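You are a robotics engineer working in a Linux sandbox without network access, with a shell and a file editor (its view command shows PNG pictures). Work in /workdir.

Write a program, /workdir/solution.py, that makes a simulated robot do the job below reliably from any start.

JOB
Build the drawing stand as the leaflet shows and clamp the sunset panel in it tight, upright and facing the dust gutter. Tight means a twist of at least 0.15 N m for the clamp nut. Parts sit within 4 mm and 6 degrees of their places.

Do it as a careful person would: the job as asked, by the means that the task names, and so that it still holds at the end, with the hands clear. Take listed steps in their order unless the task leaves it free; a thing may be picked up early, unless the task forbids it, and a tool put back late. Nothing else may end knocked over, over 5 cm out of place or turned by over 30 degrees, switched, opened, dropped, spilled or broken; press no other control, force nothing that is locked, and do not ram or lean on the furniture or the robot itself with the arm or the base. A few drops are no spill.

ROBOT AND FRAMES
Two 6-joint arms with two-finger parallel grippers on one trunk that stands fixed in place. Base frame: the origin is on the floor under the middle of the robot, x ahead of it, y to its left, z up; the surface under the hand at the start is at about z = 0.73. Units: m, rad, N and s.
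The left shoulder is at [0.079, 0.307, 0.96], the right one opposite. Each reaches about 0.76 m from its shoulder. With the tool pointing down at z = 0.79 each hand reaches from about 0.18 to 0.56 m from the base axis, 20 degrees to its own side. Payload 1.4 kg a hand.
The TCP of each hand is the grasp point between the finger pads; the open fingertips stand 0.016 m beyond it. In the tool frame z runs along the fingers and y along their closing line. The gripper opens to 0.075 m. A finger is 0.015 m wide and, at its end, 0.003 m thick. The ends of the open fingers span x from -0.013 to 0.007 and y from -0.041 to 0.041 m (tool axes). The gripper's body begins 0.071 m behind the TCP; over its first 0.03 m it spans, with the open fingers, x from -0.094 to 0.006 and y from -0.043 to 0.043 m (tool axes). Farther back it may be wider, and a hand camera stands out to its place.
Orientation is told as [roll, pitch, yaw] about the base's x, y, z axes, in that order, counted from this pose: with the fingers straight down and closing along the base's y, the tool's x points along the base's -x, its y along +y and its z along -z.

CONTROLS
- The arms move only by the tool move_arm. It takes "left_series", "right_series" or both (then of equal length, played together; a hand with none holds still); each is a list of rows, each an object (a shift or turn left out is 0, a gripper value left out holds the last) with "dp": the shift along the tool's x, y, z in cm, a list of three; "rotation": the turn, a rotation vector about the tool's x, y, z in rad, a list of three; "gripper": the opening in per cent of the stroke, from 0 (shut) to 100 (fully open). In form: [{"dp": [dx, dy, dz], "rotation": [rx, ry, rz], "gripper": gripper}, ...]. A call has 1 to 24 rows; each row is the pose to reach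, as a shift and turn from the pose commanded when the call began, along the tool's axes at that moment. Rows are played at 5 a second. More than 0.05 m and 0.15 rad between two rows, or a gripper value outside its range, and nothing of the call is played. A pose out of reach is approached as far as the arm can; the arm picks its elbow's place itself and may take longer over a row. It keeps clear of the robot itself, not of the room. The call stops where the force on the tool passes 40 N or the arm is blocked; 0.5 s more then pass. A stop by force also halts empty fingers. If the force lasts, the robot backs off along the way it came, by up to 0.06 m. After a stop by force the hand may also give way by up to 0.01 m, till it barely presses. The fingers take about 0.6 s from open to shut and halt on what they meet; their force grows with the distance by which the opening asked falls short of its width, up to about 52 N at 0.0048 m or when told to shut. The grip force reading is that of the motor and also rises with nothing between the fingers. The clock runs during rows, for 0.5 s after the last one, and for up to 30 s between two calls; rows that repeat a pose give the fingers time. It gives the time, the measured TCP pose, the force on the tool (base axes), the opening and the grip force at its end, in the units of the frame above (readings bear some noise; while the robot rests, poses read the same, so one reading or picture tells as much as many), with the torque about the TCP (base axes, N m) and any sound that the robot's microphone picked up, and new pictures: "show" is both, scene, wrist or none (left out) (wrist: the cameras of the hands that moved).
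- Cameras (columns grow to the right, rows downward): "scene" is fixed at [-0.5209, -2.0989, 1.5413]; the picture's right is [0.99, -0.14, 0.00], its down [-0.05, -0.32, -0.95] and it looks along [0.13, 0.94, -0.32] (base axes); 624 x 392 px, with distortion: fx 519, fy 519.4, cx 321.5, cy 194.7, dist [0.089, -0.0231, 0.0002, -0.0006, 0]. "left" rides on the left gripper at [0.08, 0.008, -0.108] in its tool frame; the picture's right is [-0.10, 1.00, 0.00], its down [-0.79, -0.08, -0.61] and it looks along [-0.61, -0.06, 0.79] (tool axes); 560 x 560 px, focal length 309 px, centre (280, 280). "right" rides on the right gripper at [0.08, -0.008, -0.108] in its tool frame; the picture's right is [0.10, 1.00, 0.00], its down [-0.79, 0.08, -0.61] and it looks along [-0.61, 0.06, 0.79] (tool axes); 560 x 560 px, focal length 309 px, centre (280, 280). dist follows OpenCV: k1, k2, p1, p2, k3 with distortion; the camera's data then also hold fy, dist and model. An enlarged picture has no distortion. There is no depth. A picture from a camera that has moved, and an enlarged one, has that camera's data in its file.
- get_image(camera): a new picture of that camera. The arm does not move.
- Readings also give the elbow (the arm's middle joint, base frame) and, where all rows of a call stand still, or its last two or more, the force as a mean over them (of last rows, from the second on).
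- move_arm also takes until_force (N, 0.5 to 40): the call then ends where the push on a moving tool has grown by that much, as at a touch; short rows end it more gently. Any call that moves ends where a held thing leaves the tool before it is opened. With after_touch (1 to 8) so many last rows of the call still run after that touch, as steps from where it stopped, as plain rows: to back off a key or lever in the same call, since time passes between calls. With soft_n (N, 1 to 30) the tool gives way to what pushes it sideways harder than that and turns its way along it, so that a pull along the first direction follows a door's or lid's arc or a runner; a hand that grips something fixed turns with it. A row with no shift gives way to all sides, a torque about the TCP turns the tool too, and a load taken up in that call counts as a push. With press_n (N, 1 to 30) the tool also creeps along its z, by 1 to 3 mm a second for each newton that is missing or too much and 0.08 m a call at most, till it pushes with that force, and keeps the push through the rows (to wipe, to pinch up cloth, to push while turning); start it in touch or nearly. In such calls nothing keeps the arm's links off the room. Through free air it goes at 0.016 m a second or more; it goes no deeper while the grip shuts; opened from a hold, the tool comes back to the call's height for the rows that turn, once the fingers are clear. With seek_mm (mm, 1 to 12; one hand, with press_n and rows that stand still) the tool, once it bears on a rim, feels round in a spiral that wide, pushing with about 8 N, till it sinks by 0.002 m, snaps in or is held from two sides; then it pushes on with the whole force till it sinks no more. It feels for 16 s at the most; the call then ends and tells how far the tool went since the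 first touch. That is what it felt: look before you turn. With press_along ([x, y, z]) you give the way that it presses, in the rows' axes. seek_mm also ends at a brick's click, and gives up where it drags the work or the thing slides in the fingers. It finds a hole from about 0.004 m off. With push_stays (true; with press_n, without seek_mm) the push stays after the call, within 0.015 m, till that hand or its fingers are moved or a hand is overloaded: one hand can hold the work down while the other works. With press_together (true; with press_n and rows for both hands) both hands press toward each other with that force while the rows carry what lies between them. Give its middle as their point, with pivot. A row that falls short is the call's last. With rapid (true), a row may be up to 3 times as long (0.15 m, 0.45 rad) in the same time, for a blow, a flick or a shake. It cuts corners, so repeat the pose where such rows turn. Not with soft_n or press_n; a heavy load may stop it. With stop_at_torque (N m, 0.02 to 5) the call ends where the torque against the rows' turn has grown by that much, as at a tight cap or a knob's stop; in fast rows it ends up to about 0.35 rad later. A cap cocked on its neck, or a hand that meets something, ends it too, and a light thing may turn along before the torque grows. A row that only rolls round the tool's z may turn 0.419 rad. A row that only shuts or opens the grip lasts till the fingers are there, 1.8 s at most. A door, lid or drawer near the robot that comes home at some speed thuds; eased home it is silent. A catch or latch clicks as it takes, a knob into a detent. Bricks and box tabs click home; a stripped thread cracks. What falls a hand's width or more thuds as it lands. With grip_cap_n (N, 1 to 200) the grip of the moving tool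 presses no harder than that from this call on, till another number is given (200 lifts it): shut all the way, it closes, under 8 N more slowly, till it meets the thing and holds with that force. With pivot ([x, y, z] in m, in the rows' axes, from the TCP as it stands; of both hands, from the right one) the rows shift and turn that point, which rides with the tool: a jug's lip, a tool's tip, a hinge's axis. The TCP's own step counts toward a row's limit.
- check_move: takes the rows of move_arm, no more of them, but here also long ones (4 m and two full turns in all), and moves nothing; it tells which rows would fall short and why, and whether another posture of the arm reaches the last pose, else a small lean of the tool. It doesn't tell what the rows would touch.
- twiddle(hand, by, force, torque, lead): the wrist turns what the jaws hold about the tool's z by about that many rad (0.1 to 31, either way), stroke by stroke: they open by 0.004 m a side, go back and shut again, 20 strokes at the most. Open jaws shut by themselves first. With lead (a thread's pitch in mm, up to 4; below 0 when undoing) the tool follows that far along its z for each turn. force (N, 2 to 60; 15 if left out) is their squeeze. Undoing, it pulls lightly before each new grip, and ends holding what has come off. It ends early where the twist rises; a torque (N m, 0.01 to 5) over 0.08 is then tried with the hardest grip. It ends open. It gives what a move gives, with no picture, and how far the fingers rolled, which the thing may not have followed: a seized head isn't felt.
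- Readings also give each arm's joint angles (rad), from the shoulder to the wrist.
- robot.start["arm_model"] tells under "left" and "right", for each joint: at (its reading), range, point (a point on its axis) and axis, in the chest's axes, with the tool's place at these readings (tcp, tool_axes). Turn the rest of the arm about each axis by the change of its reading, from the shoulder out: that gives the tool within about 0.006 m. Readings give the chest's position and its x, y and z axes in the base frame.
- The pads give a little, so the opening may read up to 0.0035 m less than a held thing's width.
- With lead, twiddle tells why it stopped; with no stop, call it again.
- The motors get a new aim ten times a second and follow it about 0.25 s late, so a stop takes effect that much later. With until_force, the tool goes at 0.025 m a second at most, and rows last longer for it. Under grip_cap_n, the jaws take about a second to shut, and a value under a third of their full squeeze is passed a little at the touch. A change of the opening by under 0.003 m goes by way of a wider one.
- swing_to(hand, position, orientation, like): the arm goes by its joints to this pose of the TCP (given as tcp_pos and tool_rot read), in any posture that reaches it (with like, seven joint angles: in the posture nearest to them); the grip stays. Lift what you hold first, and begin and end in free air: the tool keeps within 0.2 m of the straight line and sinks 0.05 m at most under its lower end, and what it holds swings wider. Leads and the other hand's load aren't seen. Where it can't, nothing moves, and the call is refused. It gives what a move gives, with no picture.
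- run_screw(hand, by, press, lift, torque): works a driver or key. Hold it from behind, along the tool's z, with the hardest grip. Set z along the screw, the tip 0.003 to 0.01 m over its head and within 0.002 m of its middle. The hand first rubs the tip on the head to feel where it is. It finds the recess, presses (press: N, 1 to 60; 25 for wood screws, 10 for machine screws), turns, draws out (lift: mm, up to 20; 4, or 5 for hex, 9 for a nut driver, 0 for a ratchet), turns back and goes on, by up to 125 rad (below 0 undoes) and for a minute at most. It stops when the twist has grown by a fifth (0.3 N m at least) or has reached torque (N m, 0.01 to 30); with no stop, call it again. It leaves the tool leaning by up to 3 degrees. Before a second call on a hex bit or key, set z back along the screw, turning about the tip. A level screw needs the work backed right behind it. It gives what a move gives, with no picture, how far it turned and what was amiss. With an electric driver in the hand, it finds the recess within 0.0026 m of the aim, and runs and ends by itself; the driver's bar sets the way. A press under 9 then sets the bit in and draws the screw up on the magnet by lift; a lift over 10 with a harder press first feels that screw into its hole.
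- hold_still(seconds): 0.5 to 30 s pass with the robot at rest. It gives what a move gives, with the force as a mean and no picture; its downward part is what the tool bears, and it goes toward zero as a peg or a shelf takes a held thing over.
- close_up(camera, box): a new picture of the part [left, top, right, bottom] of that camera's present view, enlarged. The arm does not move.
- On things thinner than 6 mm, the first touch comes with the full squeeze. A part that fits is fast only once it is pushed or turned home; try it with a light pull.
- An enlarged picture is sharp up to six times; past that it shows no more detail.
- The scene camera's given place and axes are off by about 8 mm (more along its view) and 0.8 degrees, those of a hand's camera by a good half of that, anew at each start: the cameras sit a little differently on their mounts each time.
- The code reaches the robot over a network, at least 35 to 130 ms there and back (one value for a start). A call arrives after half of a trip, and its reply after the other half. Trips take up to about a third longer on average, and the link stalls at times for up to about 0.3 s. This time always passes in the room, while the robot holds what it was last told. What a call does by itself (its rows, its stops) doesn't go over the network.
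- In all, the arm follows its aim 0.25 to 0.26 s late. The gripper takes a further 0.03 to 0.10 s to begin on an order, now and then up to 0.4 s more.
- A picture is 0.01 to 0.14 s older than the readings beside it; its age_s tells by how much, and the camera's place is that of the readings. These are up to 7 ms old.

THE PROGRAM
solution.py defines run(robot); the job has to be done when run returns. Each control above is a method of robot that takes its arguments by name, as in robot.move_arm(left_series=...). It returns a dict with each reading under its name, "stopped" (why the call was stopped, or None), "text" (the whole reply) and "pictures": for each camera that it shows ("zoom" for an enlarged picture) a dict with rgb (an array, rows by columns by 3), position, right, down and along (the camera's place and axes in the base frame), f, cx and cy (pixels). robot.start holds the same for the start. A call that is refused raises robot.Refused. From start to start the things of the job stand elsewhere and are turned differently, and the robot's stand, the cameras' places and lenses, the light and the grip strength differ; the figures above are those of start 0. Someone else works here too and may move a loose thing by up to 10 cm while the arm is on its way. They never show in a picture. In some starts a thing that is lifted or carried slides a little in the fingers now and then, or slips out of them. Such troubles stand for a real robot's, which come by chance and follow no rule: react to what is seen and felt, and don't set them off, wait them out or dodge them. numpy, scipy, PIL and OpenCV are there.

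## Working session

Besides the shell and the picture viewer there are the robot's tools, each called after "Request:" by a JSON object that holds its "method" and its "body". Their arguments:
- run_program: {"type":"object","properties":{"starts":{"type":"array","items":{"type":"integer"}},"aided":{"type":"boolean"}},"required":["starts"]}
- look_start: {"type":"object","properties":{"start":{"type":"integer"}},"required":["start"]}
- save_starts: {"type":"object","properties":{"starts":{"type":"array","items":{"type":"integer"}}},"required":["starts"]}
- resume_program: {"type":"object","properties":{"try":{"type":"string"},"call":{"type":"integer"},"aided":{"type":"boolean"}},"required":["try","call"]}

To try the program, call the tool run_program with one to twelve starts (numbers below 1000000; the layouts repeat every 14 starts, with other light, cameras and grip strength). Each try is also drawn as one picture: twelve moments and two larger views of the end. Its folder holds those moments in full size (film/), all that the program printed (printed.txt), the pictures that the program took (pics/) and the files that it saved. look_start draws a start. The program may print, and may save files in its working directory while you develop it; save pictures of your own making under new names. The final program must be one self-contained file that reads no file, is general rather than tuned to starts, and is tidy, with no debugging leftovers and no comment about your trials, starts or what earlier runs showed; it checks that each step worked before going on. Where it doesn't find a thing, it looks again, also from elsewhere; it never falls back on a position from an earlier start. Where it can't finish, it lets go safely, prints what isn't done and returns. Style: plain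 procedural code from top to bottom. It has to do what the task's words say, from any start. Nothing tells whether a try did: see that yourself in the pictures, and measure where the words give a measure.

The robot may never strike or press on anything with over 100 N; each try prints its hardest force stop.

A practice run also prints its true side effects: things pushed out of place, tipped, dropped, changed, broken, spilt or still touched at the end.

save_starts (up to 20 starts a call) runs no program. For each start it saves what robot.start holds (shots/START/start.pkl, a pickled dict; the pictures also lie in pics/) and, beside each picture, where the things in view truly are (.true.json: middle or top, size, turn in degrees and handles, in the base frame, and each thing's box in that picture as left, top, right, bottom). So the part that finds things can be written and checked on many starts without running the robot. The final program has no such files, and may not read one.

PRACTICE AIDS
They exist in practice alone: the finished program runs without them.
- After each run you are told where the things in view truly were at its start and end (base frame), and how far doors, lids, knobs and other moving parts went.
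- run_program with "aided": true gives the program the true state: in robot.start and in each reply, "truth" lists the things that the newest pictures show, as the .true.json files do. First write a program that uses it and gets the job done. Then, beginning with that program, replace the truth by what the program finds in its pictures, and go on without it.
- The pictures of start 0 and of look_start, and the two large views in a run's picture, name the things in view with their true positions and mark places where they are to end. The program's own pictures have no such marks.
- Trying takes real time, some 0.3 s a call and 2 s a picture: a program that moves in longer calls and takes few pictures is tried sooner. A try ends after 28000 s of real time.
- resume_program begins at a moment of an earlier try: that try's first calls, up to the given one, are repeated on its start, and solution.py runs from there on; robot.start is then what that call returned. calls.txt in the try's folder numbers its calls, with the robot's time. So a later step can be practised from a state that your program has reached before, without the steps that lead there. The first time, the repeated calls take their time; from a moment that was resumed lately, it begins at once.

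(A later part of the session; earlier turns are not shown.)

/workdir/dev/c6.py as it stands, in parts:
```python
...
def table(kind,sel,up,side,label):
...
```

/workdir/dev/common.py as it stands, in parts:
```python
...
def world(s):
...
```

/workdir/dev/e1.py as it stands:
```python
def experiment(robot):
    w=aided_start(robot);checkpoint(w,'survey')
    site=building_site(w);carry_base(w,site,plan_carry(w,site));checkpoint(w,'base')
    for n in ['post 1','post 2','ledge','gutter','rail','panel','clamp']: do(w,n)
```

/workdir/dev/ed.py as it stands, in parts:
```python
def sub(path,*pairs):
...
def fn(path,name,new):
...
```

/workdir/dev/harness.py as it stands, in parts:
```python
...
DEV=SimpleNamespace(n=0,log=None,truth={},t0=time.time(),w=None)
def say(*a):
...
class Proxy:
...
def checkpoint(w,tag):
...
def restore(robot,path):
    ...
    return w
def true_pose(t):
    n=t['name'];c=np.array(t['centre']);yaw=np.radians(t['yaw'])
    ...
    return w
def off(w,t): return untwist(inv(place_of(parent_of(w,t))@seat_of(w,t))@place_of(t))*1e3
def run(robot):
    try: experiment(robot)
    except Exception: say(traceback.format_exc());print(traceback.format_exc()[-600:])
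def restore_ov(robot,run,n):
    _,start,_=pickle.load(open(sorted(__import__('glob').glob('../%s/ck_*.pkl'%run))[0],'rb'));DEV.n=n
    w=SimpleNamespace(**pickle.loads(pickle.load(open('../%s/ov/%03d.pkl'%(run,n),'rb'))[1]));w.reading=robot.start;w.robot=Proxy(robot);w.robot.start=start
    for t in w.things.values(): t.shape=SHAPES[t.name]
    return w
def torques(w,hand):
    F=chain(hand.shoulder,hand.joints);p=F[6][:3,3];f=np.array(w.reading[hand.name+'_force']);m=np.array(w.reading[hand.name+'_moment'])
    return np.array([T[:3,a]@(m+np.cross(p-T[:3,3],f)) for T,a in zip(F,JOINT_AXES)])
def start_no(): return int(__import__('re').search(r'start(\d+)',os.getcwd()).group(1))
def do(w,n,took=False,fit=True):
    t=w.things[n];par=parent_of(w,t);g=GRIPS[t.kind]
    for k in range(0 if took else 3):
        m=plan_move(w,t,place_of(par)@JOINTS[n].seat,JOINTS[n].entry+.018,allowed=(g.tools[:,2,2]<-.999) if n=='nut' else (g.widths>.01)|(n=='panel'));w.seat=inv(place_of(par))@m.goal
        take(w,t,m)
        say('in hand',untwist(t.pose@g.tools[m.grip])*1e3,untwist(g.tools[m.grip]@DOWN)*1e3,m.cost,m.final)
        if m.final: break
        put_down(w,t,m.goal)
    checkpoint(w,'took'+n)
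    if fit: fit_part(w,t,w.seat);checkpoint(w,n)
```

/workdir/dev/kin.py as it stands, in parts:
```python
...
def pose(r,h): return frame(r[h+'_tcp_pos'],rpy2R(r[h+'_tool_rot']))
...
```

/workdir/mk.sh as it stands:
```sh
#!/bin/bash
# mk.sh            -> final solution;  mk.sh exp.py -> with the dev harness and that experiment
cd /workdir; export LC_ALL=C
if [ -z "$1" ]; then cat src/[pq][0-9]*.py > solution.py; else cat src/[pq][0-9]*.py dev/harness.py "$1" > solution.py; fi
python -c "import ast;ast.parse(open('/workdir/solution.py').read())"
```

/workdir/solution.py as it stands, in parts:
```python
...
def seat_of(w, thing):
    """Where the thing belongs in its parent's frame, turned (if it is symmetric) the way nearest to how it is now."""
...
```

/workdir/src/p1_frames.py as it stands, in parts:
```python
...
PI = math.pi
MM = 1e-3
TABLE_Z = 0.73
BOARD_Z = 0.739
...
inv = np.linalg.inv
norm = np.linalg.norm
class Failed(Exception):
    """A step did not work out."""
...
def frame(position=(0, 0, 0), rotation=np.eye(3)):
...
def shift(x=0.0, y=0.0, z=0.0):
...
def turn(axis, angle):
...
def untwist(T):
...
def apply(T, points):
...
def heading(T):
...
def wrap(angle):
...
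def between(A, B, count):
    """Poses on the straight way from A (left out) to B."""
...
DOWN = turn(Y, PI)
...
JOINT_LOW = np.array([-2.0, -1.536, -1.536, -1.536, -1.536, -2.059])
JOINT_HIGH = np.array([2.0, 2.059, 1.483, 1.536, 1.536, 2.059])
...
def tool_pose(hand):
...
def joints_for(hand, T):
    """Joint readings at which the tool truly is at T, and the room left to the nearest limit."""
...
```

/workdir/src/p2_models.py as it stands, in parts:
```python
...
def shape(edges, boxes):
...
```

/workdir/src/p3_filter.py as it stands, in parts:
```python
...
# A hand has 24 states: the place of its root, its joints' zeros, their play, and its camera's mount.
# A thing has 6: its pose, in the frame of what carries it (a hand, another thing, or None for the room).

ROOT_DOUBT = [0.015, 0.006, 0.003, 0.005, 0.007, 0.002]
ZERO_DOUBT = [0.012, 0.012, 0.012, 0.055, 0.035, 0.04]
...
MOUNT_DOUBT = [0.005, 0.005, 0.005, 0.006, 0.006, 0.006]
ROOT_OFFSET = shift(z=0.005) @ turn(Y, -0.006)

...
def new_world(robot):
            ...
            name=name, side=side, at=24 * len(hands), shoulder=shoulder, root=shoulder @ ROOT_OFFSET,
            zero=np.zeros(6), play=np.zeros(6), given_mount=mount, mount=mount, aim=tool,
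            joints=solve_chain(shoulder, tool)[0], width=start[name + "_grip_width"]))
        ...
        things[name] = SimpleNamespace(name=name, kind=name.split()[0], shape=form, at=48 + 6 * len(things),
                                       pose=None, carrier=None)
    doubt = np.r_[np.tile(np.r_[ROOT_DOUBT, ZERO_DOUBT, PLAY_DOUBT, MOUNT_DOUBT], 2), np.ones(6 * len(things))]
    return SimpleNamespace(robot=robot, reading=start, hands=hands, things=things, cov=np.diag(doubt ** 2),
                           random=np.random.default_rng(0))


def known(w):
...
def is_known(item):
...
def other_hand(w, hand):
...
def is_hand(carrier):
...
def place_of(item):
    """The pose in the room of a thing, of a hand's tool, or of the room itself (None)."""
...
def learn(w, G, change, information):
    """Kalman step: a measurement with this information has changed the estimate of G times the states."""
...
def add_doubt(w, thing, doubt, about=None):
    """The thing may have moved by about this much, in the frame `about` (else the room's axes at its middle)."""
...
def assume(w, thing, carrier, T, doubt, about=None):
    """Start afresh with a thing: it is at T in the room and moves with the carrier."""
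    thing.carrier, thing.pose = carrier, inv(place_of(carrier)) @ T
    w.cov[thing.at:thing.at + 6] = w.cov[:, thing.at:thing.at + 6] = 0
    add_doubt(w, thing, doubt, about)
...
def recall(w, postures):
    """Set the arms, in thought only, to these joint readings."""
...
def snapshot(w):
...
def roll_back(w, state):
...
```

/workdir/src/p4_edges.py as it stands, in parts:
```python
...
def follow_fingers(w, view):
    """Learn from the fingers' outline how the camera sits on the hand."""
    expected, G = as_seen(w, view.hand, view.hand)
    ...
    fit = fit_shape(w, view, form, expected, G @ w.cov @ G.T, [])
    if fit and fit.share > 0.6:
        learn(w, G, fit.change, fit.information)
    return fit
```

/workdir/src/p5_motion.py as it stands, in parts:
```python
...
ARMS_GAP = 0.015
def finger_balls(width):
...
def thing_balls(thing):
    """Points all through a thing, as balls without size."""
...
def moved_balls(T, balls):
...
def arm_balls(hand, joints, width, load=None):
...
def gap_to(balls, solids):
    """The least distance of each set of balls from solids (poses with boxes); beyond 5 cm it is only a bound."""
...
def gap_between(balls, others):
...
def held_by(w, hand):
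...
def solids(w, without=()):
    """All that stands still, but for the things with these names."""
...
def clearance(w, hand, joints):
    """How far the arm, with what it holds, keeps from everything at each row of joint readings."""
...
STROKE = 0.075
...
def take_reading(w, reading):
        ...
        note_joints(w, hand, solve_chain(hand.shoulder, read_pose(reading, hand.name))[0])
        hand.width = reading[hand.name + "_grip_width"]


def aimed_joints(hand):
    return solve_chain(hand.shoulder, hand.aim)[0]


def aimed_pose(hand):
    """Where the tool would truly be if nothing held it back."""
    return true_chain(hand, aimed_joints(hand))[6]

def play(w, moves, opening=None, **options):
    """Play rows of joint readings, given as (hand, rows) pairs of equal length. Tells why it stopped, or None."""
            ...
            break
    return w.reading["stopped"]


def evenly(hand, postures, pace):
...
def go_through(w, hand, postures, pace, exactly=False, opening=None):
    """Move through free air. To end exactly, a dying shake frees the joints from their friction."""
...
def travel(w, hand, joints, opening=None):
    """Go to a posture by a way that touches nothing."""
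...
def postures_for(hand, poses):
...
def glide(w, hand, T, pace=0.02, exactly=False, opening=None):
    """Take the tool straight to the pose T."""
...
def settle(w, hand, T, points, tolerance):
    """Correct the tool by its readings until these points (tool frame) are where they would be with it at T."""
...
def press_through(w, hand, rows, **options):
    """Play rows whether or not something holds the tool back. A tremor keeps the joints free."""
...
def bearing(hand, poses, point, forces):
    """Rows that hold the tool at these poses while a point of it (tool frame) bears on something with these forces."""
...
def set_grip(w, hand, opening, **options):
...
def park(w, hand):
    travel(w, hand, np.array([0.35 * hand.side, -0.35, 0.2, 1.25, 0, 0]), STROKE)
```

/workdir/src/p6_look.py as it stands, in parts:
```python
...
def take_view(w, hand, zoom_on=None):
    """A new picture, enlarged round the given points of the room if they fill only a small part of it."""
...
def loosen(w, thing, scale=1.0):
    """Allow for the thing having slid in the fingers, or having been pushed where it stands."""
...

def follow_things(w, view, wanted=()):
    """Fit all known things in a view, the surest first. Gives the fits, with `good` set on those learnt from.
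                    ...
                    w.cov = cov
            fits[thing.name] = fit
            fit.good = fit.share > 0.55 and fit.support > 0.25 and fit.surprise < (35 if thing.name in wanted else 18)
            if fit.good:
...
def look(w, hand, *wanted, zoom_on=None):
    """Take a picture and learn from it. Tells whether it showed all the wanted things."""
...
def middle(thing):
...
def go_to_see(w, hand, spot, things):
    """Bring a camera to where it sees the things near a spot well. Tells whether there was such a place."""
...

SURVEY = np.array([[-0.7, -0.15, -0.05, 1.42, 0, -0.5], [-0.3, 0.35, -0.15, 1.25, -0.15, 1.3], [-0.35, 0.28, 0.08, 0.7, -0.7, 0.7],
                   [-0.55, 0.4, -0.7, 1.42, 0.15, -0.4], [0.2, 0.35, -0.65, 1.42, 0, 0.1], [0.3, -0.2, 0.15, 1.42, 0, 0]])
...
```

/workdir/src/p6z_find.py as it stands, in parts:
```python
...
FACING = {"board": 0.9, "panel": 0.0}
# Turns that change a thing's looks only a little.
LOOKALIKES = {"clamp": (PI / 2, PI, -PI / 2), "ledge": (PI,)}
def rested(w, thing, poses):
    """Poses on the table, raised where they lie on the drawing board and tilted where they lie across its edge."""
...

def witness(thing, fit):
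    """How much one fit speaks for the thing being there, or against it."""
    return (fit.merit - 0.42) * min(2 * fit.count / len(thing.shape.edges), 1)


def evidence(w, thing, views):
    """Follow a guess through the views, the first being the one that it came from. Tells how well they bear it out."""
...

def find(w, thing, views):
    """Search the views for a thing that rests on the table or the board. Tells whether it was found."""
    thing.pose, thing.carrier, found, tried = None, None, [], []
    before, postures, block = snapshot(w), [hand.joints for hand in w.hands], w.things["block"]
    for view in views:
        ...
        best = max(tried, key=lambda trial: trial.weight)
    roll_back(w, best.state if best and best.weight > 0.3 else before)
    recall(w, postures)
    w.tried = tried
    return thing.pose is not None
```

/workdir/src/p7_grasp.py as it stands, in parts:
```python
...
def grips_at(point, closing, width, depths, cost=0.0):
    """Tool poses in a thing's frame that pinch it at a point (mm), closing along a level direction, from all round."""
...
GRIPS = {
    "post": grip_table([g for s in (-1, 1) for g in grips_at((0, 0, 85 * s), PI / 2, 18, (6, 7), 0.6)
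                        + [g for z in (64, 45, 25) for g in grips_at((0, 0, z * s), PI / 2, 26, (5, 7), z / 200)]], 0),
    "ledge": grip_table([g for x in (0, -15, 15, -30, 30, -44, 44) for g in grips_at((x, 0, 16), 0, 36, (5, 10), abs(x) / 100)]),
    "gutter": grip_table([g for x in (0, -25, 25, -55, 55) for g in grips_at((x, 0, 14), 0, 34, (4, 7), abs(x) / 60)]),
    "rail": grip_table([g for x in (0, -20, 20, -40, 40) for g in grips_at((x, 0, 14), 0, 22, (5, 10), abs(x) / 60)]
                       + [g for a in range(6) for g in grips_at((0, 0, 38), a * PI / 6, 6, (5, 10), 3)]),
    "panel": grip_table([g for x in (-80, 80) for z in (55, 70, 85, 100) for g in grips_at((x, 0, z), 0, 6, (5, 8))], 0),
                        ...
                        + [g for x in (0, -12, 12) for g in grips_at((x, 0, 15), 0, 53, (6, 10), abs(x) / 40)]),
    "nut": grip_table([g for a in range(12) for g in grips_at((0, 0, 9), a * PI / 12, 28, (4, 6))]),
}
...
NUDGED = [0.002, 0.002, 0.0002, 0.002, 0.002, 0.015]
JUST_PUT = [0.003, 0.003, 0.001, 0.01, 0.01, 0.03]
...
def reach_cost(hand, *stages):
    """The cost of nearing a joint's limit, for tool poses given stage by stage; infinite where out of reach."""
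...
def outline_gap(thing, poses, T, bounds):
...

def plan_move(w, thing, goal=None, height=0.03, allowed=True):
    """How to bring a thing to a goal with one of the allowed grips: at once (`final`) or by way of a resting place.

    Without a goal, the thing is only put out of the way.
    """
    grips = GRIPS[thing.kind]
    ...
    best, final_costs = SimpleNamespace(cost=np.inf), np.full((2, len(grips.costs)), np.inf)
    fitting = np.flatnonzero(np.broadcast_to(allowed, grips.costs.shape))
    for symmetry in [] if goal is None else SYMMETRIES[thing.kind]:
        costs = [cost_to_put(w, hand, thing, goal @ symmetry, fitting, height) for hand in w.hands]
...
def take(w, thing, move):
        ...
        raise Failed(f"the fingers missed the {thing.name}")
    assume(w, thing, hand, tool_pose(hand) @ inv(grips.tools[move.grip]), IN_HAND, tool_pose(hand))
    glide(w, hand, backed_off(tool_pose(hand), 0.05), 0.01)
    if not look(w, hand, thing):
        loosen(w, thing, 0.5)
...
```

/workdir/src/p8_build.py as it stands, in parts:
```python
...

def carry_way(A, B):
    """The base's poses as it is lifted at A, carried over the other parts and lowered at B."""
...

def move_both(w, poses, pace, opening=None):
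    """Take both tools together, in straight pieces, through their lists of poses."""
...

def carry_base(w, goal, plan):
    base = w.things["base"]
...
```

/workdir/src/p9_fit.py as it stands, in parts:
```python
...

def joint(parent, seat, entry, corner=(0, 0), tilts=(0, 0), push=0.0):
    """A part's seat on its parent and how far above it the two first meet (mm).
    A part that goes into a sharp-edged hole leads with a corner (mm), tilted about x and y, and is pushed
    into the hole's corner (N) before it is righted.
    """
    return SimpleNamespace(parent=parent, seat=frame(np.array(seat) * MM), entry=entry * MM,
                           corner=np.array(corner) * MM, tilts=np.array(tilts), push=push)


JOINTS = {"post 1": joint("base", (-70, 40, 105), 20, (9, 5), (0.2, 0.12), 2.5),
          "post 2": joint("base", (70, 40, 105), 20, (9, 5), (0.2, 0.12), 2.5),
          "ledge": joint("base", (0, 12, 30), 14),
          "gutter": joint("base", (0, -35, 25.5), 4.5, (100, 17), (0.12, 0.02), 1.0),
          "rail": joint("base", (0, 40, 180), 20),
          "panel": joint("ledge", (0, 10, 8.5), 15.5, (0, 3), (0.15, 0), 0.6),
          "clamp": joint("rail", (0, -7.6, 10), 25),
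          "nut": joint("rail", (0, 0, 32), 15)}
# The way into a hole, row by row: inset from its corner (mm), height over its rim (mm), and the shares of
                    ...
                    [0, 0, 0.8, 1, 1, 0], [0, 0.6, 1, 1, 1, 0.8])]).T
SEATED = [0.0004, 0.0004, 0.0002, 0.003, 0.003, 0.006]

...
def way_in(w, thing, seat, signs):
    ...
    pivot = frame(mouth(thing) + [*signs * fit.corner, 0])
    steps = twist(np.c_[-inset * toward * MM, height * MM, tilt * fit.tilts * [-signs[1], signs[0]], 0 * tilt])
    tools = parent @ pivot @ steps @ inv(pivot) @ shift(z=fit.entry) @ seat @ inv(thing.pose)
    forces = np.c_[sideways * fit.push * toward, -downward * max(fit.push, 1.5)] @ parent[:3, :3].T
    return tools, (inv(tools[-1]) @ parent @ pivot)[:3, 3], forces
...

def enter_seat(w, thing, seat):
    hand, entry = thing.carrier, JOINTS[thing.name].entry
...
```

```bash
cd /workdir/dev; cat > x.py <<'E'
from ed import *
# ---- filter
sub('p3','pose=None, carrier=None)','pose=None, carrier=None, trust=0.0)',
'''                           random=np.random.default_rng(0))''','''                           random=np.random.default_rng(0), nut_twist=0.0)''',
'''    thing.carrier, thing.pose = carrier, inv(place_of(carrier)) @ T
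''','''    thing.carrier, thing.pose, thing.trust = carrier, inv(place_of(carrier)) @ T, FULL_TRUST
''','''ROOT_OFFSET = ''','''FULL_TRUST = 0.5
ROOT_OFFSET = ''','''# A thing has 6: its pose, in the frame of what carries it (a hand, another thing, or None for the room).
''','''# A thing has 6: its pose, in the frame of what carries it (a hand, another thing, or None for the room).
# The trust in a thing's pose falls below zero when pictures that should show it there do not.
''')
# ---- motion
sub('p5','''        hand.width = reading[hand.name + "_grip_width"]
''','''        hand.width = reading[hand.name + "_grip_width"]


def check_holds(w):
    for hand in w.hands:
        thing = held_by(w, hand)
        if thing and hand.width < 0.0015:
            thing.pose, thing.carrier, thing.trust = None, None, -1.0
            raise Failed(f"the {thing.name} slipped out of the fingers")
''','''            break
    return w.reading["stopped"]
''','''            break
    check_holds(w)
    return w.reading["stopped"]
''','''0, 0]), STROKE)''','''0, 0]), None if held_by(w, hand) else STROKE)''')
# ---- look
sub('p6_','''            fits[thing.name] = fit
''','''            fits[thing.name], thing.trust = fit, np.clip(thing.trust + witness(thing, fit), -FULL_TRUST, FULL_TRUST)
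''','''def follow_things(''','''def witness(thing, fit):
    """How much one fit speaks for the thing being there, or against it."""
    return (fit.merit - 0.42) * min(2 * fit.count / len(thing.shape.edges), 1)


def follow_things(''')
fn('p6z','witness','')
s=open('/workdir/src/p6_look.py').read()
s=s[:s.index('SURVEY = ')].rstrip('\n')+'\n\n\n'
open('/workdir/src/p6_look.py','w').write(s)
sub('p6z','''Tells whether it was found."""
    thing.pose, thing.carrier, found, tried = None, None, [], []
''','''Gives the weight of the evidence.

    If no place has more for it than `least`, all stays as it was.
    """
    unchanged = snapshot(w)
    thing.pose, thing.carrier, found, tried = None, None, [], []
''','def find(w, thing, views):','def find(w, thing, views, least):','''    roll_back(w, best.state if best and best.weight > 0.3 else before)
    recall(w, postures)
    w.tried = tried
    return thing.pose is not None
''','''    better = best is not None and best.weight > least
    roll_back(w, best.state if better else unchanged)
    recall(w, postures)
    return best.weight if better else None


def look_around(w, spread):
    """Pictures of the whole work area from above all that stands on it, each with the fits of the known things."""
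    for hand in w.hands:
        park(w, other_hand(w, hand))
        for posture in [] if held_by(w, hand) else SURVEY * [hand.side, 1, 1, 1, hand.side, hand.side]:
            options = posture + w.random.normal(size=(40, 6)) * np.linspace(spread, 0.35, 40)[:, None]
            options = np.clip(options, JOINT_LOW + 0.11, JOINT_HIGH - 0.11)
            balls = arm_balls(hand, options, STROKE)
            above = ((balls[..., 2] - balls[..., 3] > 0.94) & (balls[..., 0] < 0.55)).all(1)
            for joints in options[above & (clearance(w, hand, options) > 0.02)][:1]:
                travel(w, hand, joints, STROKE)
                view = take_view(w, hand)
                if hand.mount is hand.given_mount or not hand.sees_fingers:
                    hand.sees_fingers = follow_fingers(w, view)
                view.fits = follow_things(w, view)
                yield view


def survey(w):
    """Look round, from new places each time, until every loose thing has been seen where it is."""
    unsure = [w.things[name] for name in SEARCH_ORDER if w.things[name].carrier is None]
    for spread in (0.05 * bool(known(w)), 0.2, 0.2, 0.3):
        views = list(look_around(w, spread))
        weights = {t.name: sum(witness(t, v.fits[t.name]) for v in views if t.name in v.fits) for t in unsure}
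        for thing in unsure + unsure:
            if weights[thing.name] < 0.8:
                weights[thing.name] = find(w, thing, views, max(weights[thing.name] + 0.1, 0.3)) or weights[thing.name]
        unsure = [thing for thing in unsure if weights[thing.name] < 0.3 or thing.trust < 0]
        if not unsure:
            return
    missing = [thing.name for thing in unsure if thing.trust <= 0]
    if missing:
        raise Failed("cannot find the " + " and the ".join(missing))
''','''# Turns that change''','''# Wood shows its edges best, and a thing that is known no longer misleads the search for the next.
SEARCH_ORDER = ("base", "board", "ledge", "post 1", "post 2", "rail", "block", "panel", "clamp", "gutter", "nut")
# Postures of the left arm that show the table; the right arm takes their mirror images.
SURVEY = np.array([[-0.7, -0.15, -0.05, 1.42, 0, -0.5], [-0.3, 0.35, -0.15, 1.25, -0.15, 1.3],
                   [-0.35, 0.28, 0.08, 0.7, -0.7, 0.7], [-0.55, 0.4, -0.7, 1.42, 0.15, -0.4],
                   [0.2, 0.35, -0.65, 1.42, 0, 0.1], [0.3, -0.2, 0.15, 1.42, 0, 0]])
# Turns that change''','if hand.mount is hand.given_mount or not hand.sees_fingers:','if not hand.sees_fingers:')
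sub('p3','aim=tool,','aim=tool, sees_fingers=False,')
sub('p4','''    if fit and fit.share > 0.6:
        learn(w, G, fit.change, fit.information)
    return fit
''','''    if fit is None or fit.share < 0.6:
        return False
    learn(w, G, fit.change, fit.information)
    return True
''','how the camera sits on the hand."""','how the camera sits on the hand. Tells whether it was clear."""')
# ---- build
s=open('/workdir/src/p8_build.py').read()
s=s[:s.index('def carry_way')]+'''def on_site(w):
    base, board = w.things["base"], w.things["board"]
    off = untwist(inv(building_site(w)) @ base.pose)
    return norm(off[:2]) < 0.02 and abs(off[5]) < 0.12 and outline_gap(base, base.pose[None], board.pose, board.shape.bounds) > 0


def carry_way(w, A, B):
    """The base's poses as it is lifted at A, carried no higher than the other parts demand, and lowered at B."""
    balls, around = thing_balls(w.things["base"]), solids(w, ["base"])
    balls[:, 2] = np.minimum(balls[:, 2], 0.03)
    for height in (0.757, 0.78, 0.8):
        over = [shift(*T[:2, 3], height) @ turn(Z, heading(T)) for T in (A, B)]
        if gap_to(moved_balls(between(*over, 30), balls), around).min() > 0.012:
            return np.array([A, over[0], *between(*over, 5), B])
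    return None


def plan_carry(w, start, goal):
    """How to carry the base: the way, the cost, and for each hand its peg, its yaws along the way and its tilt."""
    best, way = SimpleNamespace(cost=np.inf), carry_way(w, start, goal)
    yaw, roll, tilt = (v.ravel() for v in np.meshgrid(np.arange(18) * PI / 9, (-1.2, -0.6, 0, 0.6, 1.2), (0, 0.25, 0.5, 0.7)))
    yaws = yaw + np.array([0, 0, 0.2, 0.4, 0.6, 0.8, 1, 1])[:, None] * roll
    for left_peg in (-1, 1):
        if way is None or (way[:, 1, 0] * left_peg).min() < -0.45:
            continue
        options = []
        for hand in w.hands:
            tools = peg_grip(way[:, None], left_peg * hand.side, yaws, tilt)
            costs = reach_cost(hand, *tools, shift(z=0.03) @ tools[0], shift(z=0.04) @ tools[-1]) + 0.3 * abs(roll) + 1.5 * tilt
            costs = touch_cost(w, hand, costs, np.full(len(costs), 0.02), ["base"], *tools[[0, 1, 3, 5, 7]])
            cheapest = np.argsort(costs)[:25]
            balls = arm_balls(hand, joints_for(hand, tools[:, cheapest])[0], 0)[..., :-len(finger_balls(0)), :]
            options.append((cheapest, costs[cheapest], balls))
        (lefts, left_costs, left_balls), (rights, right_costs, right_balls) = options
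        gap = np.min([gap_between(a[:, None], b) for a, b in zip(left_balls, right_balls)], 0)
        total = left_costs[:, None] + right_costs + np.where(gap > ARMS_GAP, 60 * np.maximum(0.04 - gap, 0), np.inf)
        i, j = np.unravel_index(total.argmin(), total.shape)
        cost = total[i, j] + 15 * (way[1, 2, 3] - TABLE_Z)
        if cost < best.cost:
            holds = [(left_peg * hand.side, yaws[:, k], tilt[k]) for hand, k in zip(w.hands, (lefts[i], rights[j]))]
            best = SimpleNamespace(cost=cost, way=way, holds=holds)
    return best


def plan_base_move(w):
    """The carry to the building site or, where the hands have to take a new hold, to a stop on the way there."""
    base, site = w.things["base"], building_site(w)
    best = plan_carry(w, base.pose, site)
    if best.cost < 3.5:
        return best
    x, y, yaw = (v.ravel() for v in np.meshgrid(np.arange(0.32, 0.45, 0.03), np.arange(-0.08, 0.1, 0.04), np.arange(24) * PI / 12))
    stops = rested(w, base, shift(x, y, TABLE_Z) @ turn(Z, yaw))
    turns = abs(wrap(yaw - [[heading(base.pose)], [heading(site)]]))
    order = np.argsort(10 * np.hypot(x - 0.33, y) + (turns ** 2).sum(0) + w.random.random(len(x)))
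    for count, stop in enumerate(stops[order][free_room(w, base, stops[order]) > 0.012][:120]):
        if count > 12 and best.cost < 4 + 0.05 * count:
            break
        first = plan_carry(w, base.pose, stop)
        if first.cost + 1 < best.cost:
            first.cost += 0.5 + plan_carry(w, stop, site).cost
            best = min(best, first, key=lambda carry: carry.cost)
    if not np.isfinite(best.cost):
        raise Failed("the hands cannot bring the base to the building site")
    return best


'''+s[s.index('def move_both'):s.index('def carry_base')]+'''def carry_base(w, carry):
    """Pinch a peg of the base with each hand and carry it. If a peg slips out, put it down there and then."""
    base, goal = w.things["base"], carry.way[-1]

    def grips(way):
        return [peg_grip(way, peg, yaws, tilt) for peg, yaws, tilt in carry.holds]

    for hand in w.hands:
        park(w, hand)
    for hand, tools in zip(w.hands, grips(base.pose)):
        travel(w, hand, postures_for(hand, shift(z=0.03) @ tools[0]), 0.03)
    add_doubt(w, base, NUDGED)
    if not all([look(w, hand, base) for hand in w.hands]):
        raise Failed("the base is not where it was")
    ways = grips(np.array([base.pose, *carry.way[1:-1], shift(z=0.001) @ goal]))
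    stopped = move_both(w, [way[:1] for way in ways], 0.006) or move_both(w, [way[:1] for way in ways], 0.006, 0)
    for stage, pace in ((slice(1, 2), 0.008), (slice(2, -1), 0.015), (slice(-1, None), 0.006)):
        stopped = stopped or min(hand.width for hand in w.hands) < 0.001 or move_both(w, [way[stage] for way in ways], pace)
    tools = np.array([tool_pose(hand) for hand in w.hands])
    if stopped:
        tools[:, 2, 3] = np.minimum(tools[:, 2, 3], [way[0, 2, 3] + 0.006 for way in ways])
        move_both(w, tools[:, None], 0.004)
    move_both(w, [[aimed_pose(hand)] for hand in w.hands], 0.006, 0.03)
    move_both(w, shift(z=0.04) @ tools[:, None], 0.015)
    if stopped:
        goal = carry.way[norm(ways[0][:, :2, 3] - tools[0, :2, 3], axis=1).argmin()]
        assume(w, base, None, shift(*goal[:2, 3], BOARD_Z) @ turn(Z, heading(goal)), [0.02, 0.02, 0.005, 0.05, 0.05, 0.2])
        raise Failed("the hands lost their hold on the base")
    assume(w, base, None, goal, [0.004, 0.004, 0.003, 0.04, 0.04, 0.04])
    if not any([look(w, hand, base) for hand in w.hands]):
        raise Failed("the base did not arrive")
    if on_site(w):
        flat = shift(*base.pose[:2, 3], TABLE_Z) @ turn(Z, heading(base.pose))
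        assume(w, base, None, flat, [0.002, 0.002, 0.0005, 0.002, 0.002, 0.01])


def place_base(w):
    """One move towards having the base on the building site: a part out of its way, or the base itself."""
    base, site = w.things["base"], building_site(w)
    for thing in known(w):
        if thing.kind in GRIPS and outline_gap(base, site[None], place_of(thing), thing.shape.bounds) < 0.012:
            move = plan_move(w, thing)
            take(w, thing, move)
            put_down(w, thing, move.goal)
            return
    carry_base(w, plan_base_move(w))


'''
open('/workdir/src/p8_build.py','w').write(s)
# ---- grasp
sub('p7','''grips_at((x, 0, 14), 0, 22, (5, 10), abs(x) / 60)]
                       + [g for a in range(6) for g in grips_at((0, 0, 38), a * PI / 6, 6, (5, 10), 3)]),''','''grips_at((x, 0, 14), 0, 22, (5, 10), abs(x) / 60)]
                       + [g for a in range(6) for g in grips_at((0, 0, 38), a * PI / 6, 5, (5, 10), 3)]),''',
'a * PI / 12, 28, (4, 6))','a * PI / 12, 27, (4, 6))',
'def plan_move(w, thing, goal=None, height=0.03, allowed=True):','def plan_move(w, thing, goal=None, height=0.03):',
'to a goal with one of the allowed grips: at once','to a goal: at once',
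'''    Without a goal, the thing is only put out of the way.
''','''    Without a goal, the thing is only put out of the way. The rail may be fetched by its stud, but not fitted so.
''',
'''    fitting = np.flatnonzero(np.broadcast_to(allowed, grips.costs.shape))
''','''    fitting = np.flatnonzero(grips.widths > grips.widths.max() / 2)
''','''IN_HAND, tool_pose(hand))
''','''IN_HAND, tool_pose(hand))
    thing.grip = move.grip
''')
open('/workdir/src/p7_grasp.py','a').write('''def put_aside(w, thing):
    """Lay a held thing on the nearest free place that its grip allows."""
    hand, places = thing.carrier, resting_places(w, thing)
    costs = reach_cost(hand, places @ inv(thing.pose)) + norm(places[:, :3, 3] - middle(thing), axis=1)
    for place in places[np.argsort(costs)[:60]]:
        if np.isfinite(cost_to_put(w, hand, thing, place, [thing.grip], 0.04)[0]):
            put_down(w, thing, place)
            return
    raise Failed(f"there is no place to lay the {thing.name} down")


''')
# ---- fit
sub('p9','''def joint(parent, seat, entry, corner=(0, 0), tilts=(0, 0), push=0.0):''','''def joint(parent, seat, entry, corner=(0, 0), tilts=(0, 0), push=(0, 0, 1.5)):''',
'into the hole\'s corner (N) before','into the hole\'s corner and down (N) before','push=push)','push=np.array(push))',
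'''(-70, 40, 105), 20, (9, 5), (0.2, 0.12), 2.5)''','''(-70, 40, 105), 20, (9, 5), (0.2, 0.12), (1.6, 1.6, 3))''',
'''(70, 40, 105), 20, (9, 5), (0.2, 0.12), 2.5)''','''(70, 40, 105), 20, (9, 5), (0.2, 0.12), (1.6, 1.6, 3))''',
'(0.12, 0.02), 1.0)','(0.12, 0.02), (1, 1, 1.5))','(0.15, 0), 0.6)','(0.15, 0), (0, 0.6, 1.5))',
'''(0, 0, 32), 15)}''','''(0, 0, 38), 9)}''',
'''    forces = np.c_[sideways * fit.push * toward, -downward * max(fit.push, 1.5)] @ parent[:3, :3].T''',
'''    forces = (np.c_[sideways * toward, -downward] * fit.push) @ parent[:3, :3].T''',
'-inset * toward * MM','-inset * toward * [1.3, 1] * MM')
s=open('/workdir/src/p9_fit.py').read()
s=s[:s.index('def enter_seat')]+'''def line_up(w, thing, seat, signs):
    """Look and correct until the thing hangs at the beginning of its way in."""
    hand = thing.carrier
    for _ in range(4):
        points = apply(thing.pose, meeting_points(thing, seat))
        settle(w, hand, way_in(w, thing, seat, signs)[0][0], points, 0.0008)
        loosen(w, thing, 0.04)
        seen = look_from_both(w, hand, thing)
        if seen and abs(apply(tool_pose(hand) - way_in(w, thing, seat, signs)[0][0], points)).max() < 0.0013:
            return
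        if not seen:
            go_to_see(w, other_hand(w, hand), middle(thing), [thing, parent_of(w, thing)])
    if not seen:
        raise Failed(f"the pictures do not show the {thing.name} over its seat")


def slide_home(w, thing, seat):
    """Slide a part down in short steps until it stops. Gives the height that is left."""
    hand, parent = thing.carrier, place_of(parent_of(w, thing))
    point = apply(thing.pose, meeting_points(thing, seat)).mean(0)
    relax(w, hand)
    while True:
        x, y, height = seat_miss(w, thing, seat).mean(0)
        heights = np.linspace(height, max(height - 0.005, min(height, 0) - 0.001), 5)
        tools = parent @ shift(0.8 * x, 0.8 * y, heights) @ seat @ inv(thing.pose)
        press_through(w, hand, bearing(hand, tools, point, np.array([0, 0, -1.5])))
        left = seat_miss(w, thing, seat)[:, 2].mean()
        say('slide', seat_miss(w, thing, seat).ravel() * 1e3)
        if heights[-1] < 0 or left > height - 0.0025:
            return left


def has_entered(w, thing, seat):
    miss = seat_miss(w, thing, seat)
    return miss[:, 2].mean() < JOINTS[thing.name].entry - 0.0012 and abs(miss[:, :2]).max() < 0.0035


def look_at_joint(w, thing):
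    """Look again after a push, which may have shifted the thing in the fingers and the stand on the table."""
    loosen(w, thing, 0.15)
    add_doubt(w, w.things["base"], 0.5 * np.array(NUDGED))
    look_from_both(w, thing.carrier, thing)


def put_into_seat(w, thing, seat):
    hand, entry = thing.carrier, JOINTS[thing.name].entry
    for _, signs in zip(range(6), itertools.cycle(corners_to_try(w, thing, seat))):
        line_up(w, thing, seat, signs)
        press_through(w, hand, bearing(hand, *way_in(w, thing, seat, signs)))
        say('lowered', signs, seat_miss(w, thing, seat).ravel() * 1e3)
        if not has_entered(w, thing, seat):
            look_at_joint(w, thing)
            say('stuck', seat_miss(w, thing, seat).ravel() * 1e3)
        for _ in range(3):
            if has_entered(w, thing, seat):
                slide_home(w, thing, seat)
                look_at_joint(w, thing)
                say('home', seat_miss(w, thing, seat).ravel() * 1e3)
                if seat_miss(w, thing, seat)[:, 2].max() < HOME:
                    return
        relax(w, hand)
        rise = max(entry - seat_miss(w, thing, seat)[:, 2].min(), 0) + 0.005
        press_through(w, hand, postures_for(hand, shift(z=np.linspace(0, rise, 8)) @ tool_pose(hand)))
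    raise Failed(f"the {thing.name} does not go into its seat")


def fit_part(w, thing, seat):
    """Put a held part into its seat, let go, and see that it sits."""
    hand, parent = thing.carrier, parent_of(w, thing)
    bring_over_seat(w, thing, seat)
    put_into_seat(w, thing, seat)
    let_go(w, thing, parent, place_of(parent) @ seat, 4 * np.array(SEATED))
    add_doubt(w, w.things["base"], NUDGED)
    seen = look_from_both(w, hand, thing)
    say('released', seen, seat_miss(w, thing, seat).ravel() * 1e3)
    if abs(seat_miss(w, thing, seat)).max() > 0.004 or thing.trust < 0:
        assume(w, thing, None, place_of(thing), JUST_PUT)
        raise Failed(f"the {thing.name} did not stay in its seat")
    lean = [1, 1, 1, 15, 15, 1] if thing.kind == "panel" else 1
    assume(w, thing, parent, place_of(parent) @ JOINTS[thing.name].seat, lean * np.array(SEATED), place_of(thing))


def add_part(w, thing):
    """One move towards having a part in its seat: to where it can be gripped better, or into the seat itself."""
    fit, parent = JOINTS[thing.name], place_of(parent_of(w, thing))
    if not is_hand(thing.carrier):
        move = plan_move(w, thing, parent @ fit.seat, fit.entry + 0.018)
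        take(w, thing, move)
        if not move.final:
            put_down(w, thing, move.goal)
            return
        thing.seat = inv(parent) @ move.goal
    fit_part(w, thing, thing.seat)


'''
s=s.replace('SEATED = [','HOME = 0.0022\nSEATED = [')
open('/workdir/src/p9_fit.py','w').write(s)
open('/workdir/src/q1_nut.py','w').write('''# ---------------------------------------------------------------- tightening the nut

NUT_HOME = shift(z=0.032)
THREAD_LEAD = 0.001 / (2 * PI)
ROLL = 1.6
TIGHT = 0.33


def nut_height(w):
    return (w.things["nut"].pose - NUT_HOME)[2, 3]


def nut_grips(hand, foot, rolls):
    """Tool poses that pinch the nut from above and follow it down its thread as they roll."""
    outward = math.atan2(*(foot - hand.shoulder[:3, 3])[1::-1])
    return frame(foot) @ shift(z=0.0195 - THREAD_LEAD * (ROLL - rolls)) @ turn(Z, outward + rolls) @ DOWN @ shift(-0.001)


def twist_felt(w, hand):
    """The twist on the nut by the lesser of two signs: how far the wrist's roll lags its aim, and the torque reading."""
    lag = (aimed_joints(hand) - hand.joints)[5]
    return min(9.7 * (lag - 0.006), w.reading[hand.name + "_moment"][2] + 0.05)


def turn_nut(w, hand, foot):
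    """Turn the pinched nut through one stroke, in shorter steps as it comes home. Gives the twist at the end."""
    roll, felt, near = ROLL, 0.0, nut_height(w) < 0.0016
    while roll > -ROLL and felt < TIGHT:
        step = min(0.12 if felt > 0.14 else 0.32 if near else 0.8, roll + ROLL + 0.001)
        rolls = np.linspace(roll, roll - step, 7)[1:]
        stopped = play(w, [(hand, bearing(hand, nut_grips(hand, foot, rolls), np.zeros(3), np.array([0, 0, -1])))])
        roll, felt = roll - step, twist_felt(w, hand)
        if stopped:
            break
    say('stroke', '%.2f %.2f h %.1f' % (roll, felt, nut_height(w) * 1e3))
    if felt > 0.14:
        ease = (aimed_joints(hand) - hand.joints)[5] + 0.06 * felt
        play(w, [(hand, aimed_joints(hand) - np.outer([0.5, 1], ease * np.eye(6)[5]))])
    return felt


def tighten(w):
    """Screw the nut down, stroke by stroke, until it is home and takes about twice the twist that the job asks."""
    nut, rail, rolls = w.things["nut"], w.things["rail"], np.linspace(-ROLL, ROLL, 9)
    hand = max(w.hands, key=lambda hand: joints_for(hand, nut_grips(hand, place_of(nut)[:3, 3], rolls))[1].min())
    park(w, other_hand(w, hand))
    travel(w, hand, postures_for(hand, shift(z=0.018) @ nut_grips(hand, place_of(nut)[:3, 3], rolls[-1])), 0.04)
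    for _ in range(24):
        add_doubt(w, nut, [0.0001, 0.0001, 0.0005, 0.001, 0.001, 0.001])
        add_doubt(w, w.things["base"], 0.3 * np.array(NUDGED))
        look(w, hand, nut, w.things["clamp"])
        if nut.trust < 0:
            raise Failed("the nut is not on its stud")
        foot = place_of(nut)[:3, 3]
        glide(w, hand, nut_grips(hand, foot, rolls[-1]), 0.008, True)
        set_grip(w, hand, 0)
        gripped = abs(hand.width - 0.0255) < 0.003
        felt = turn_nut(w, hand, foot) if gripped else 0.0
        set_grip(w, hand, 0.04)
        if felt >= TIGHT or not gripped:
            break
        nut.pose = shift(z=-np.clip(nut_height(w), 0, 2 * ROLL * THREAD_LEAD)) @ nut.pose
        back = postures_for(hand, nut_grips(hand, foot, rolls))
        go_through(w, hand, back[back[:, 5] < hand.joints[5]], 0.045)
    glide(w, hand, shift(z=0.018) @ tool_pose(hand), 0.01)
    if felt < TIGHT or nut_height(w) > 0.0025:
        raise Failed("the nut does not come home tight")
    w.nut_twist = felt


''')
open('/workdir/src/q2_job.py','w').write('''# ---------------------------------------------------------------- the job

MOST_TROUBLES = 10


def loose_parts(w):
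    """The parts that are not in their seats, in the leaflet's order."""
    parts = [w.things[name] for name in JOINTS]
    return [part for part in parts if part.carrier is not parent_of(w, part)]


def next_move(w):
    """Do the next thing that the job needs. Tells whether there was one."""
    loose = loose_parts(w)
    if any(thing.carrier is None and thing.trust <= 0 for thing in w.things.values()):
        survey(w)
    elif len(loose) == len(JOINTS) and not on_site(w):
        place_base(w)
    elif loose:
        add_part(w, loose[0])
    elif w.nut_twist < TIGHT:
        tighten(w)
    else:
        return False
    return True


def recover(w):
    """After a trouble: lay down what can be laid down, and see where everything is now."""
    for hand in w.hands:
        thing = held_by(w, hand)
        if thing and thing.kind != "panel":
            put_aside(w, thing)
    survey(w)


def run(robot):
    w, troubles, shaken = new_world(robot), 0, False
    while troubles < MOST_TROUBLES:
        try:
            if shaken:
                recover(w)
            shaken = False
            if not next_move(w):
                break
        except (Failed, robot.Refused, np.linalg.LinAlgError) as trouble:
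            print("Trouble:", trouble)
            troubles, shaken = troubles + 1, True
    for hand in w.hands:
        try:
            park(w, hand)
        except (Failed, robot.Refused) as trouble:
            print("Trouble:", trouble)
    undone = [f"the {part.name} is not in its place" for part in loose_parts(w)] + ["the nut is not tight"] * (w.nut_twist < TIGHT)
    print("Not done: " + "; ".join(undone) if undone else f"The stand is built; the nut took {w.nut_twist:.2f} N m.")
''')
E
python x.py; cat > t_carry.py <<'E'
from common import *
from maps import draw
ims=[]
for s in map(int,sys.argv[1:]):
    w=world(s);base=w.things['base'];site=building_site(w);ex=[]
    for t in known(w):
        if t.kind in GRIPS and outline_gap(base, site[None], place_of(t), t.shape.bounds) < 0.012:
            m=plan_move(w,t);t.pose=m.goal;print(s,'move',t.name,m.hand.name,m.goal[:3,3],'%.1f'%m.cost)
    B=base.pose
    while not on_site(w):
        t0=time.time()
        try: c=plan_base_move(w)
        except Failed as e: print(s,e);break
        print(s,'cost %.1f'%c.cost,'h %.3f'%c.way[1,2,3],c.way[-1,:3,3],'%.0f'%np.degrees(heading(c.way[-1])),[(p,round(float(y[-1]-y[0]),1),float(t)) for p,y,t in c.holds],'%.0fs'%(time.time()-t0),flush=True);base.pose=c.way[-1];ex.append(base.pose)
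    base.pose=B
E
export OMP_NUM_THREADS=1; (python t_carry.py 0 1 2 3 4 5 6 7 > /tmp/f1.txt 2>&1 &  python t_carry.py 8 9 10 11 12 13 > /tmp/f2.txt 2>&1; wait); cat /tmp/f1.txt /tmp/f2.txt
```

```text
0 cost 2.0 h 0.757 [ 0.33 -0.1   0.73] -90 [(-1, 0.0, 0.25), (1, -0.6, 0.0)] 0s
1 move rail right [ 0.29 -0.36  0.73] 21.6
1 cost 2.0 h 0.780 [ 0.32 -0.1   0.73] -90 [(-1, 0.0, 0.5), (1, 0.0, 0.25)] 0s
2 move nut right [ 0.36 -0.27  0.73] 21.6
2 cost 4.1 h 0.757 [0.35 0.08 0.74] 0 [(1, 0.0, 0.0), (-1, 0.6, 0.5)] 10s
2 cost 2.3 h 0.780 [ 0.32 -0.1   0.73] -90 [(-1, 0.6, 0.5), (1, 0.0, 0.25)] 1s
3 move nut right [ 0.29 -0.27  0.73] 21.6
3 cost 3.4 h 0.780 [ 0.33 -0.1   0.73] -90 [(-1, 0.6, 0.0), (1, 1.2, 0.5)] 0s
4 cost 0.8 h 0.780 [ 0.31 -0.1   0.73] -88 [(-1, 0.0, 0.0), (1, 0.0, 0.0)] 1s
5 move ledge left [0.36 0.18 0.73] 21.6
5 move rail right [ 0.29 -0.32  0.73] 21.7
5 cost 3.1 h 0.757 [ 0.32 -0.1   0.73] -90 [(-1, -0.6, 0.7), (1, 0.0, 0.0)] 0s
6 move gutter left [0.29 0.18 0.73] 21.6
6 cost 1.9 h 0.757 [ 0.29 -0.1   0.73] -93 [(-1, 1.2, 0.5), (1, 0.0, 0.0)] 0s
7 cost 3.8 h 0.757 [ 0.35 -0.04  0.74] 0 [(1, 0.0, 0.25), (-1, 0.0, 0.5)] 7s
7 cost 1.7 h 0.780 [ 0.31 -0.1   0.73] -90 [(-1, 0.6, 0.5), (1, 0.0, 0.0)] 1s
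8 cost 4.9 h 0.757 [0.35 0.08 0.74] -15 [(1, 0.0, 0.5), (-1, 0.0, 0.7)] 12s
8 cost 2.0 h 0.780 [ 0.33 -0.1   0.73] -90 [(-1, 0.0, 0.5), (1, 0.0, 0.25)] 0s
9 cost 2.6 h 0.757 [0.38 0.04 0.74] -135 [(-1, -0.6, 0.0), (1, 0.0, 0.0)] 11s
9 cost 0.4 h 0.757 [ 0.33 -0.1   0.73] -90 [(-1, 0.0, 0.0), (1, 0.0, 0.0)] 0s
10 move nut right [ 0.39 -0.27  0.73] 21.7
10 cost 2.7 h 0.757 [ 0.32 -0.08  0.73] -135 [(-1, 0.0, 0.25), (1, 0.0, 0.7)] 10s
10 cost 0.4 h 0.757 [ 0.33 -0.1   0.73] -90 [(-1, 0.0, 0.0), (1, 0.0, 0.0)] 0s
11 cost 2.7 h 0.757 [0.35 0.   0.74] -150 [(-1, -0.6, 0.0), (1, -1.2, 0.0)] 11s
11 cost 0.6 h 0.757 [ 0.32 -0.1   0.73] -90 [(-1, 0.0, 0.0), (1, 0.0, 0.0)] 0s
12 cost 3.6 h 0.757 [0.32 0.04 0.73] -45 [(-1, 0.0, 0.7), (1, 0.0, 0.25)] 8s
12 cost 1.0 h 0.757 [ 0.33 -0.1   0.73] -90 [(-1, 0.0, 0.0), (1, 0.0, 0.0)] 0s
13 move nut left [0.32 0.09 0.73] 21.6
13 cost 5.1 h 0.757 [ 0.35 -0.04  0.74] 15 [(1, 0.0, 0.5), (-1, 0.0, 0.7)] 18s
13 cost 2.3 h 0.780 [ 0.33 -0.1   0.73] -89 [(-1, 1.2, 0.7), (1, 0.0, 0.0)] 0s
```

```bash
cd /workdir/dev; python - <<'E'
s=open('harness.py').read()
s=s[:s.index('def true_pose')]+'''def off(w,t): return untwist(inv(place_of(parent_of(w,t))@seat_of(w,t))@place_of(t))*1e3
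def start_no(): return int(__import__('re').search(r'start(\\d+)',os.getcwd()).group(1))
_print=print
def print(*a,**k):
    if 'file' not in k:
        say('PRINT',*a)
        if sys.exc_info()[0]: say('   at',' > '.join(f.name for f in traceback.extract_tb(sys.exc_info()[2])))
    _print(*a,**k)
_next=next_move
def next_move(w):
    checkpoint(w,'%d'%DEV.n);say('STEP',[p.name for p in loose_parts(w)][:1],*['%s %.1f'%(t.name,t.trust) for t in w.things.values() if t.trust<.3]);return _next(w)
_find=find
def find(w,t,v,least):
    r=_find(w,t,v,least);say('FIND',t.name,'least %.2f'%least,r and '%.2f'%r,is_known(t) and (place_of(t)[:3,3]*1e3,round(math.degrees(heading(place_of(t))))));return r
_take=take
def take(w,t,m):
    g=GRIPS[t.kind];say('TAKE',t.name,m.hand.name,untwist(g.tools[m.grip]@DOWN)*1e3,'skew %.2f'%norm(untwist(inv(place_of(t)@g.tools[m.grip])@m.tool)[3:]),'cost %.1f'%m.cost,m.final or m.goal[:3,3]*1e3)
    _take(w,t,m);say('in hand',untwist(t.pose@g.tools[m.grip])*1e3)
_carry=carry_base
def carry_base(w,c):
    say('CARRY',c.way[0,:3,3]*1e3,c.way[-1,:3,3]*1e3,'cost %.1f'%c.cost);_carry(w,c);say('carried',untwist(inv(c.way[-1])@w.things['base'].pose)*1e3)
def resume_from(robot,path):
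    global new_world
    w=restore(robot,path);new_world=lambda r:w
    return w
real_run=run
def run(robot):
    try: experiment(robot)
    except Exception: say(traceback.format_exc());_print(traceback.format_exc()[-600:])
    say('END real %.0fs'%(time.time()-DEV.t0))
'''
open('harness.py','w').write(s)
open('e1.py','w').write('def experiment(robot): real_run(Proxy(robot))\n')
E
cd ..; ./mk.sh dev/e1.py; python -m pyflakes solution.py 2>&1 | head; df -h /workdir | tail -1; du -sh runs
```

```text
python3.13: No module named pyflakes
/dev/vda        252G  3.9G   78G   5% /
2.3G	runs
```

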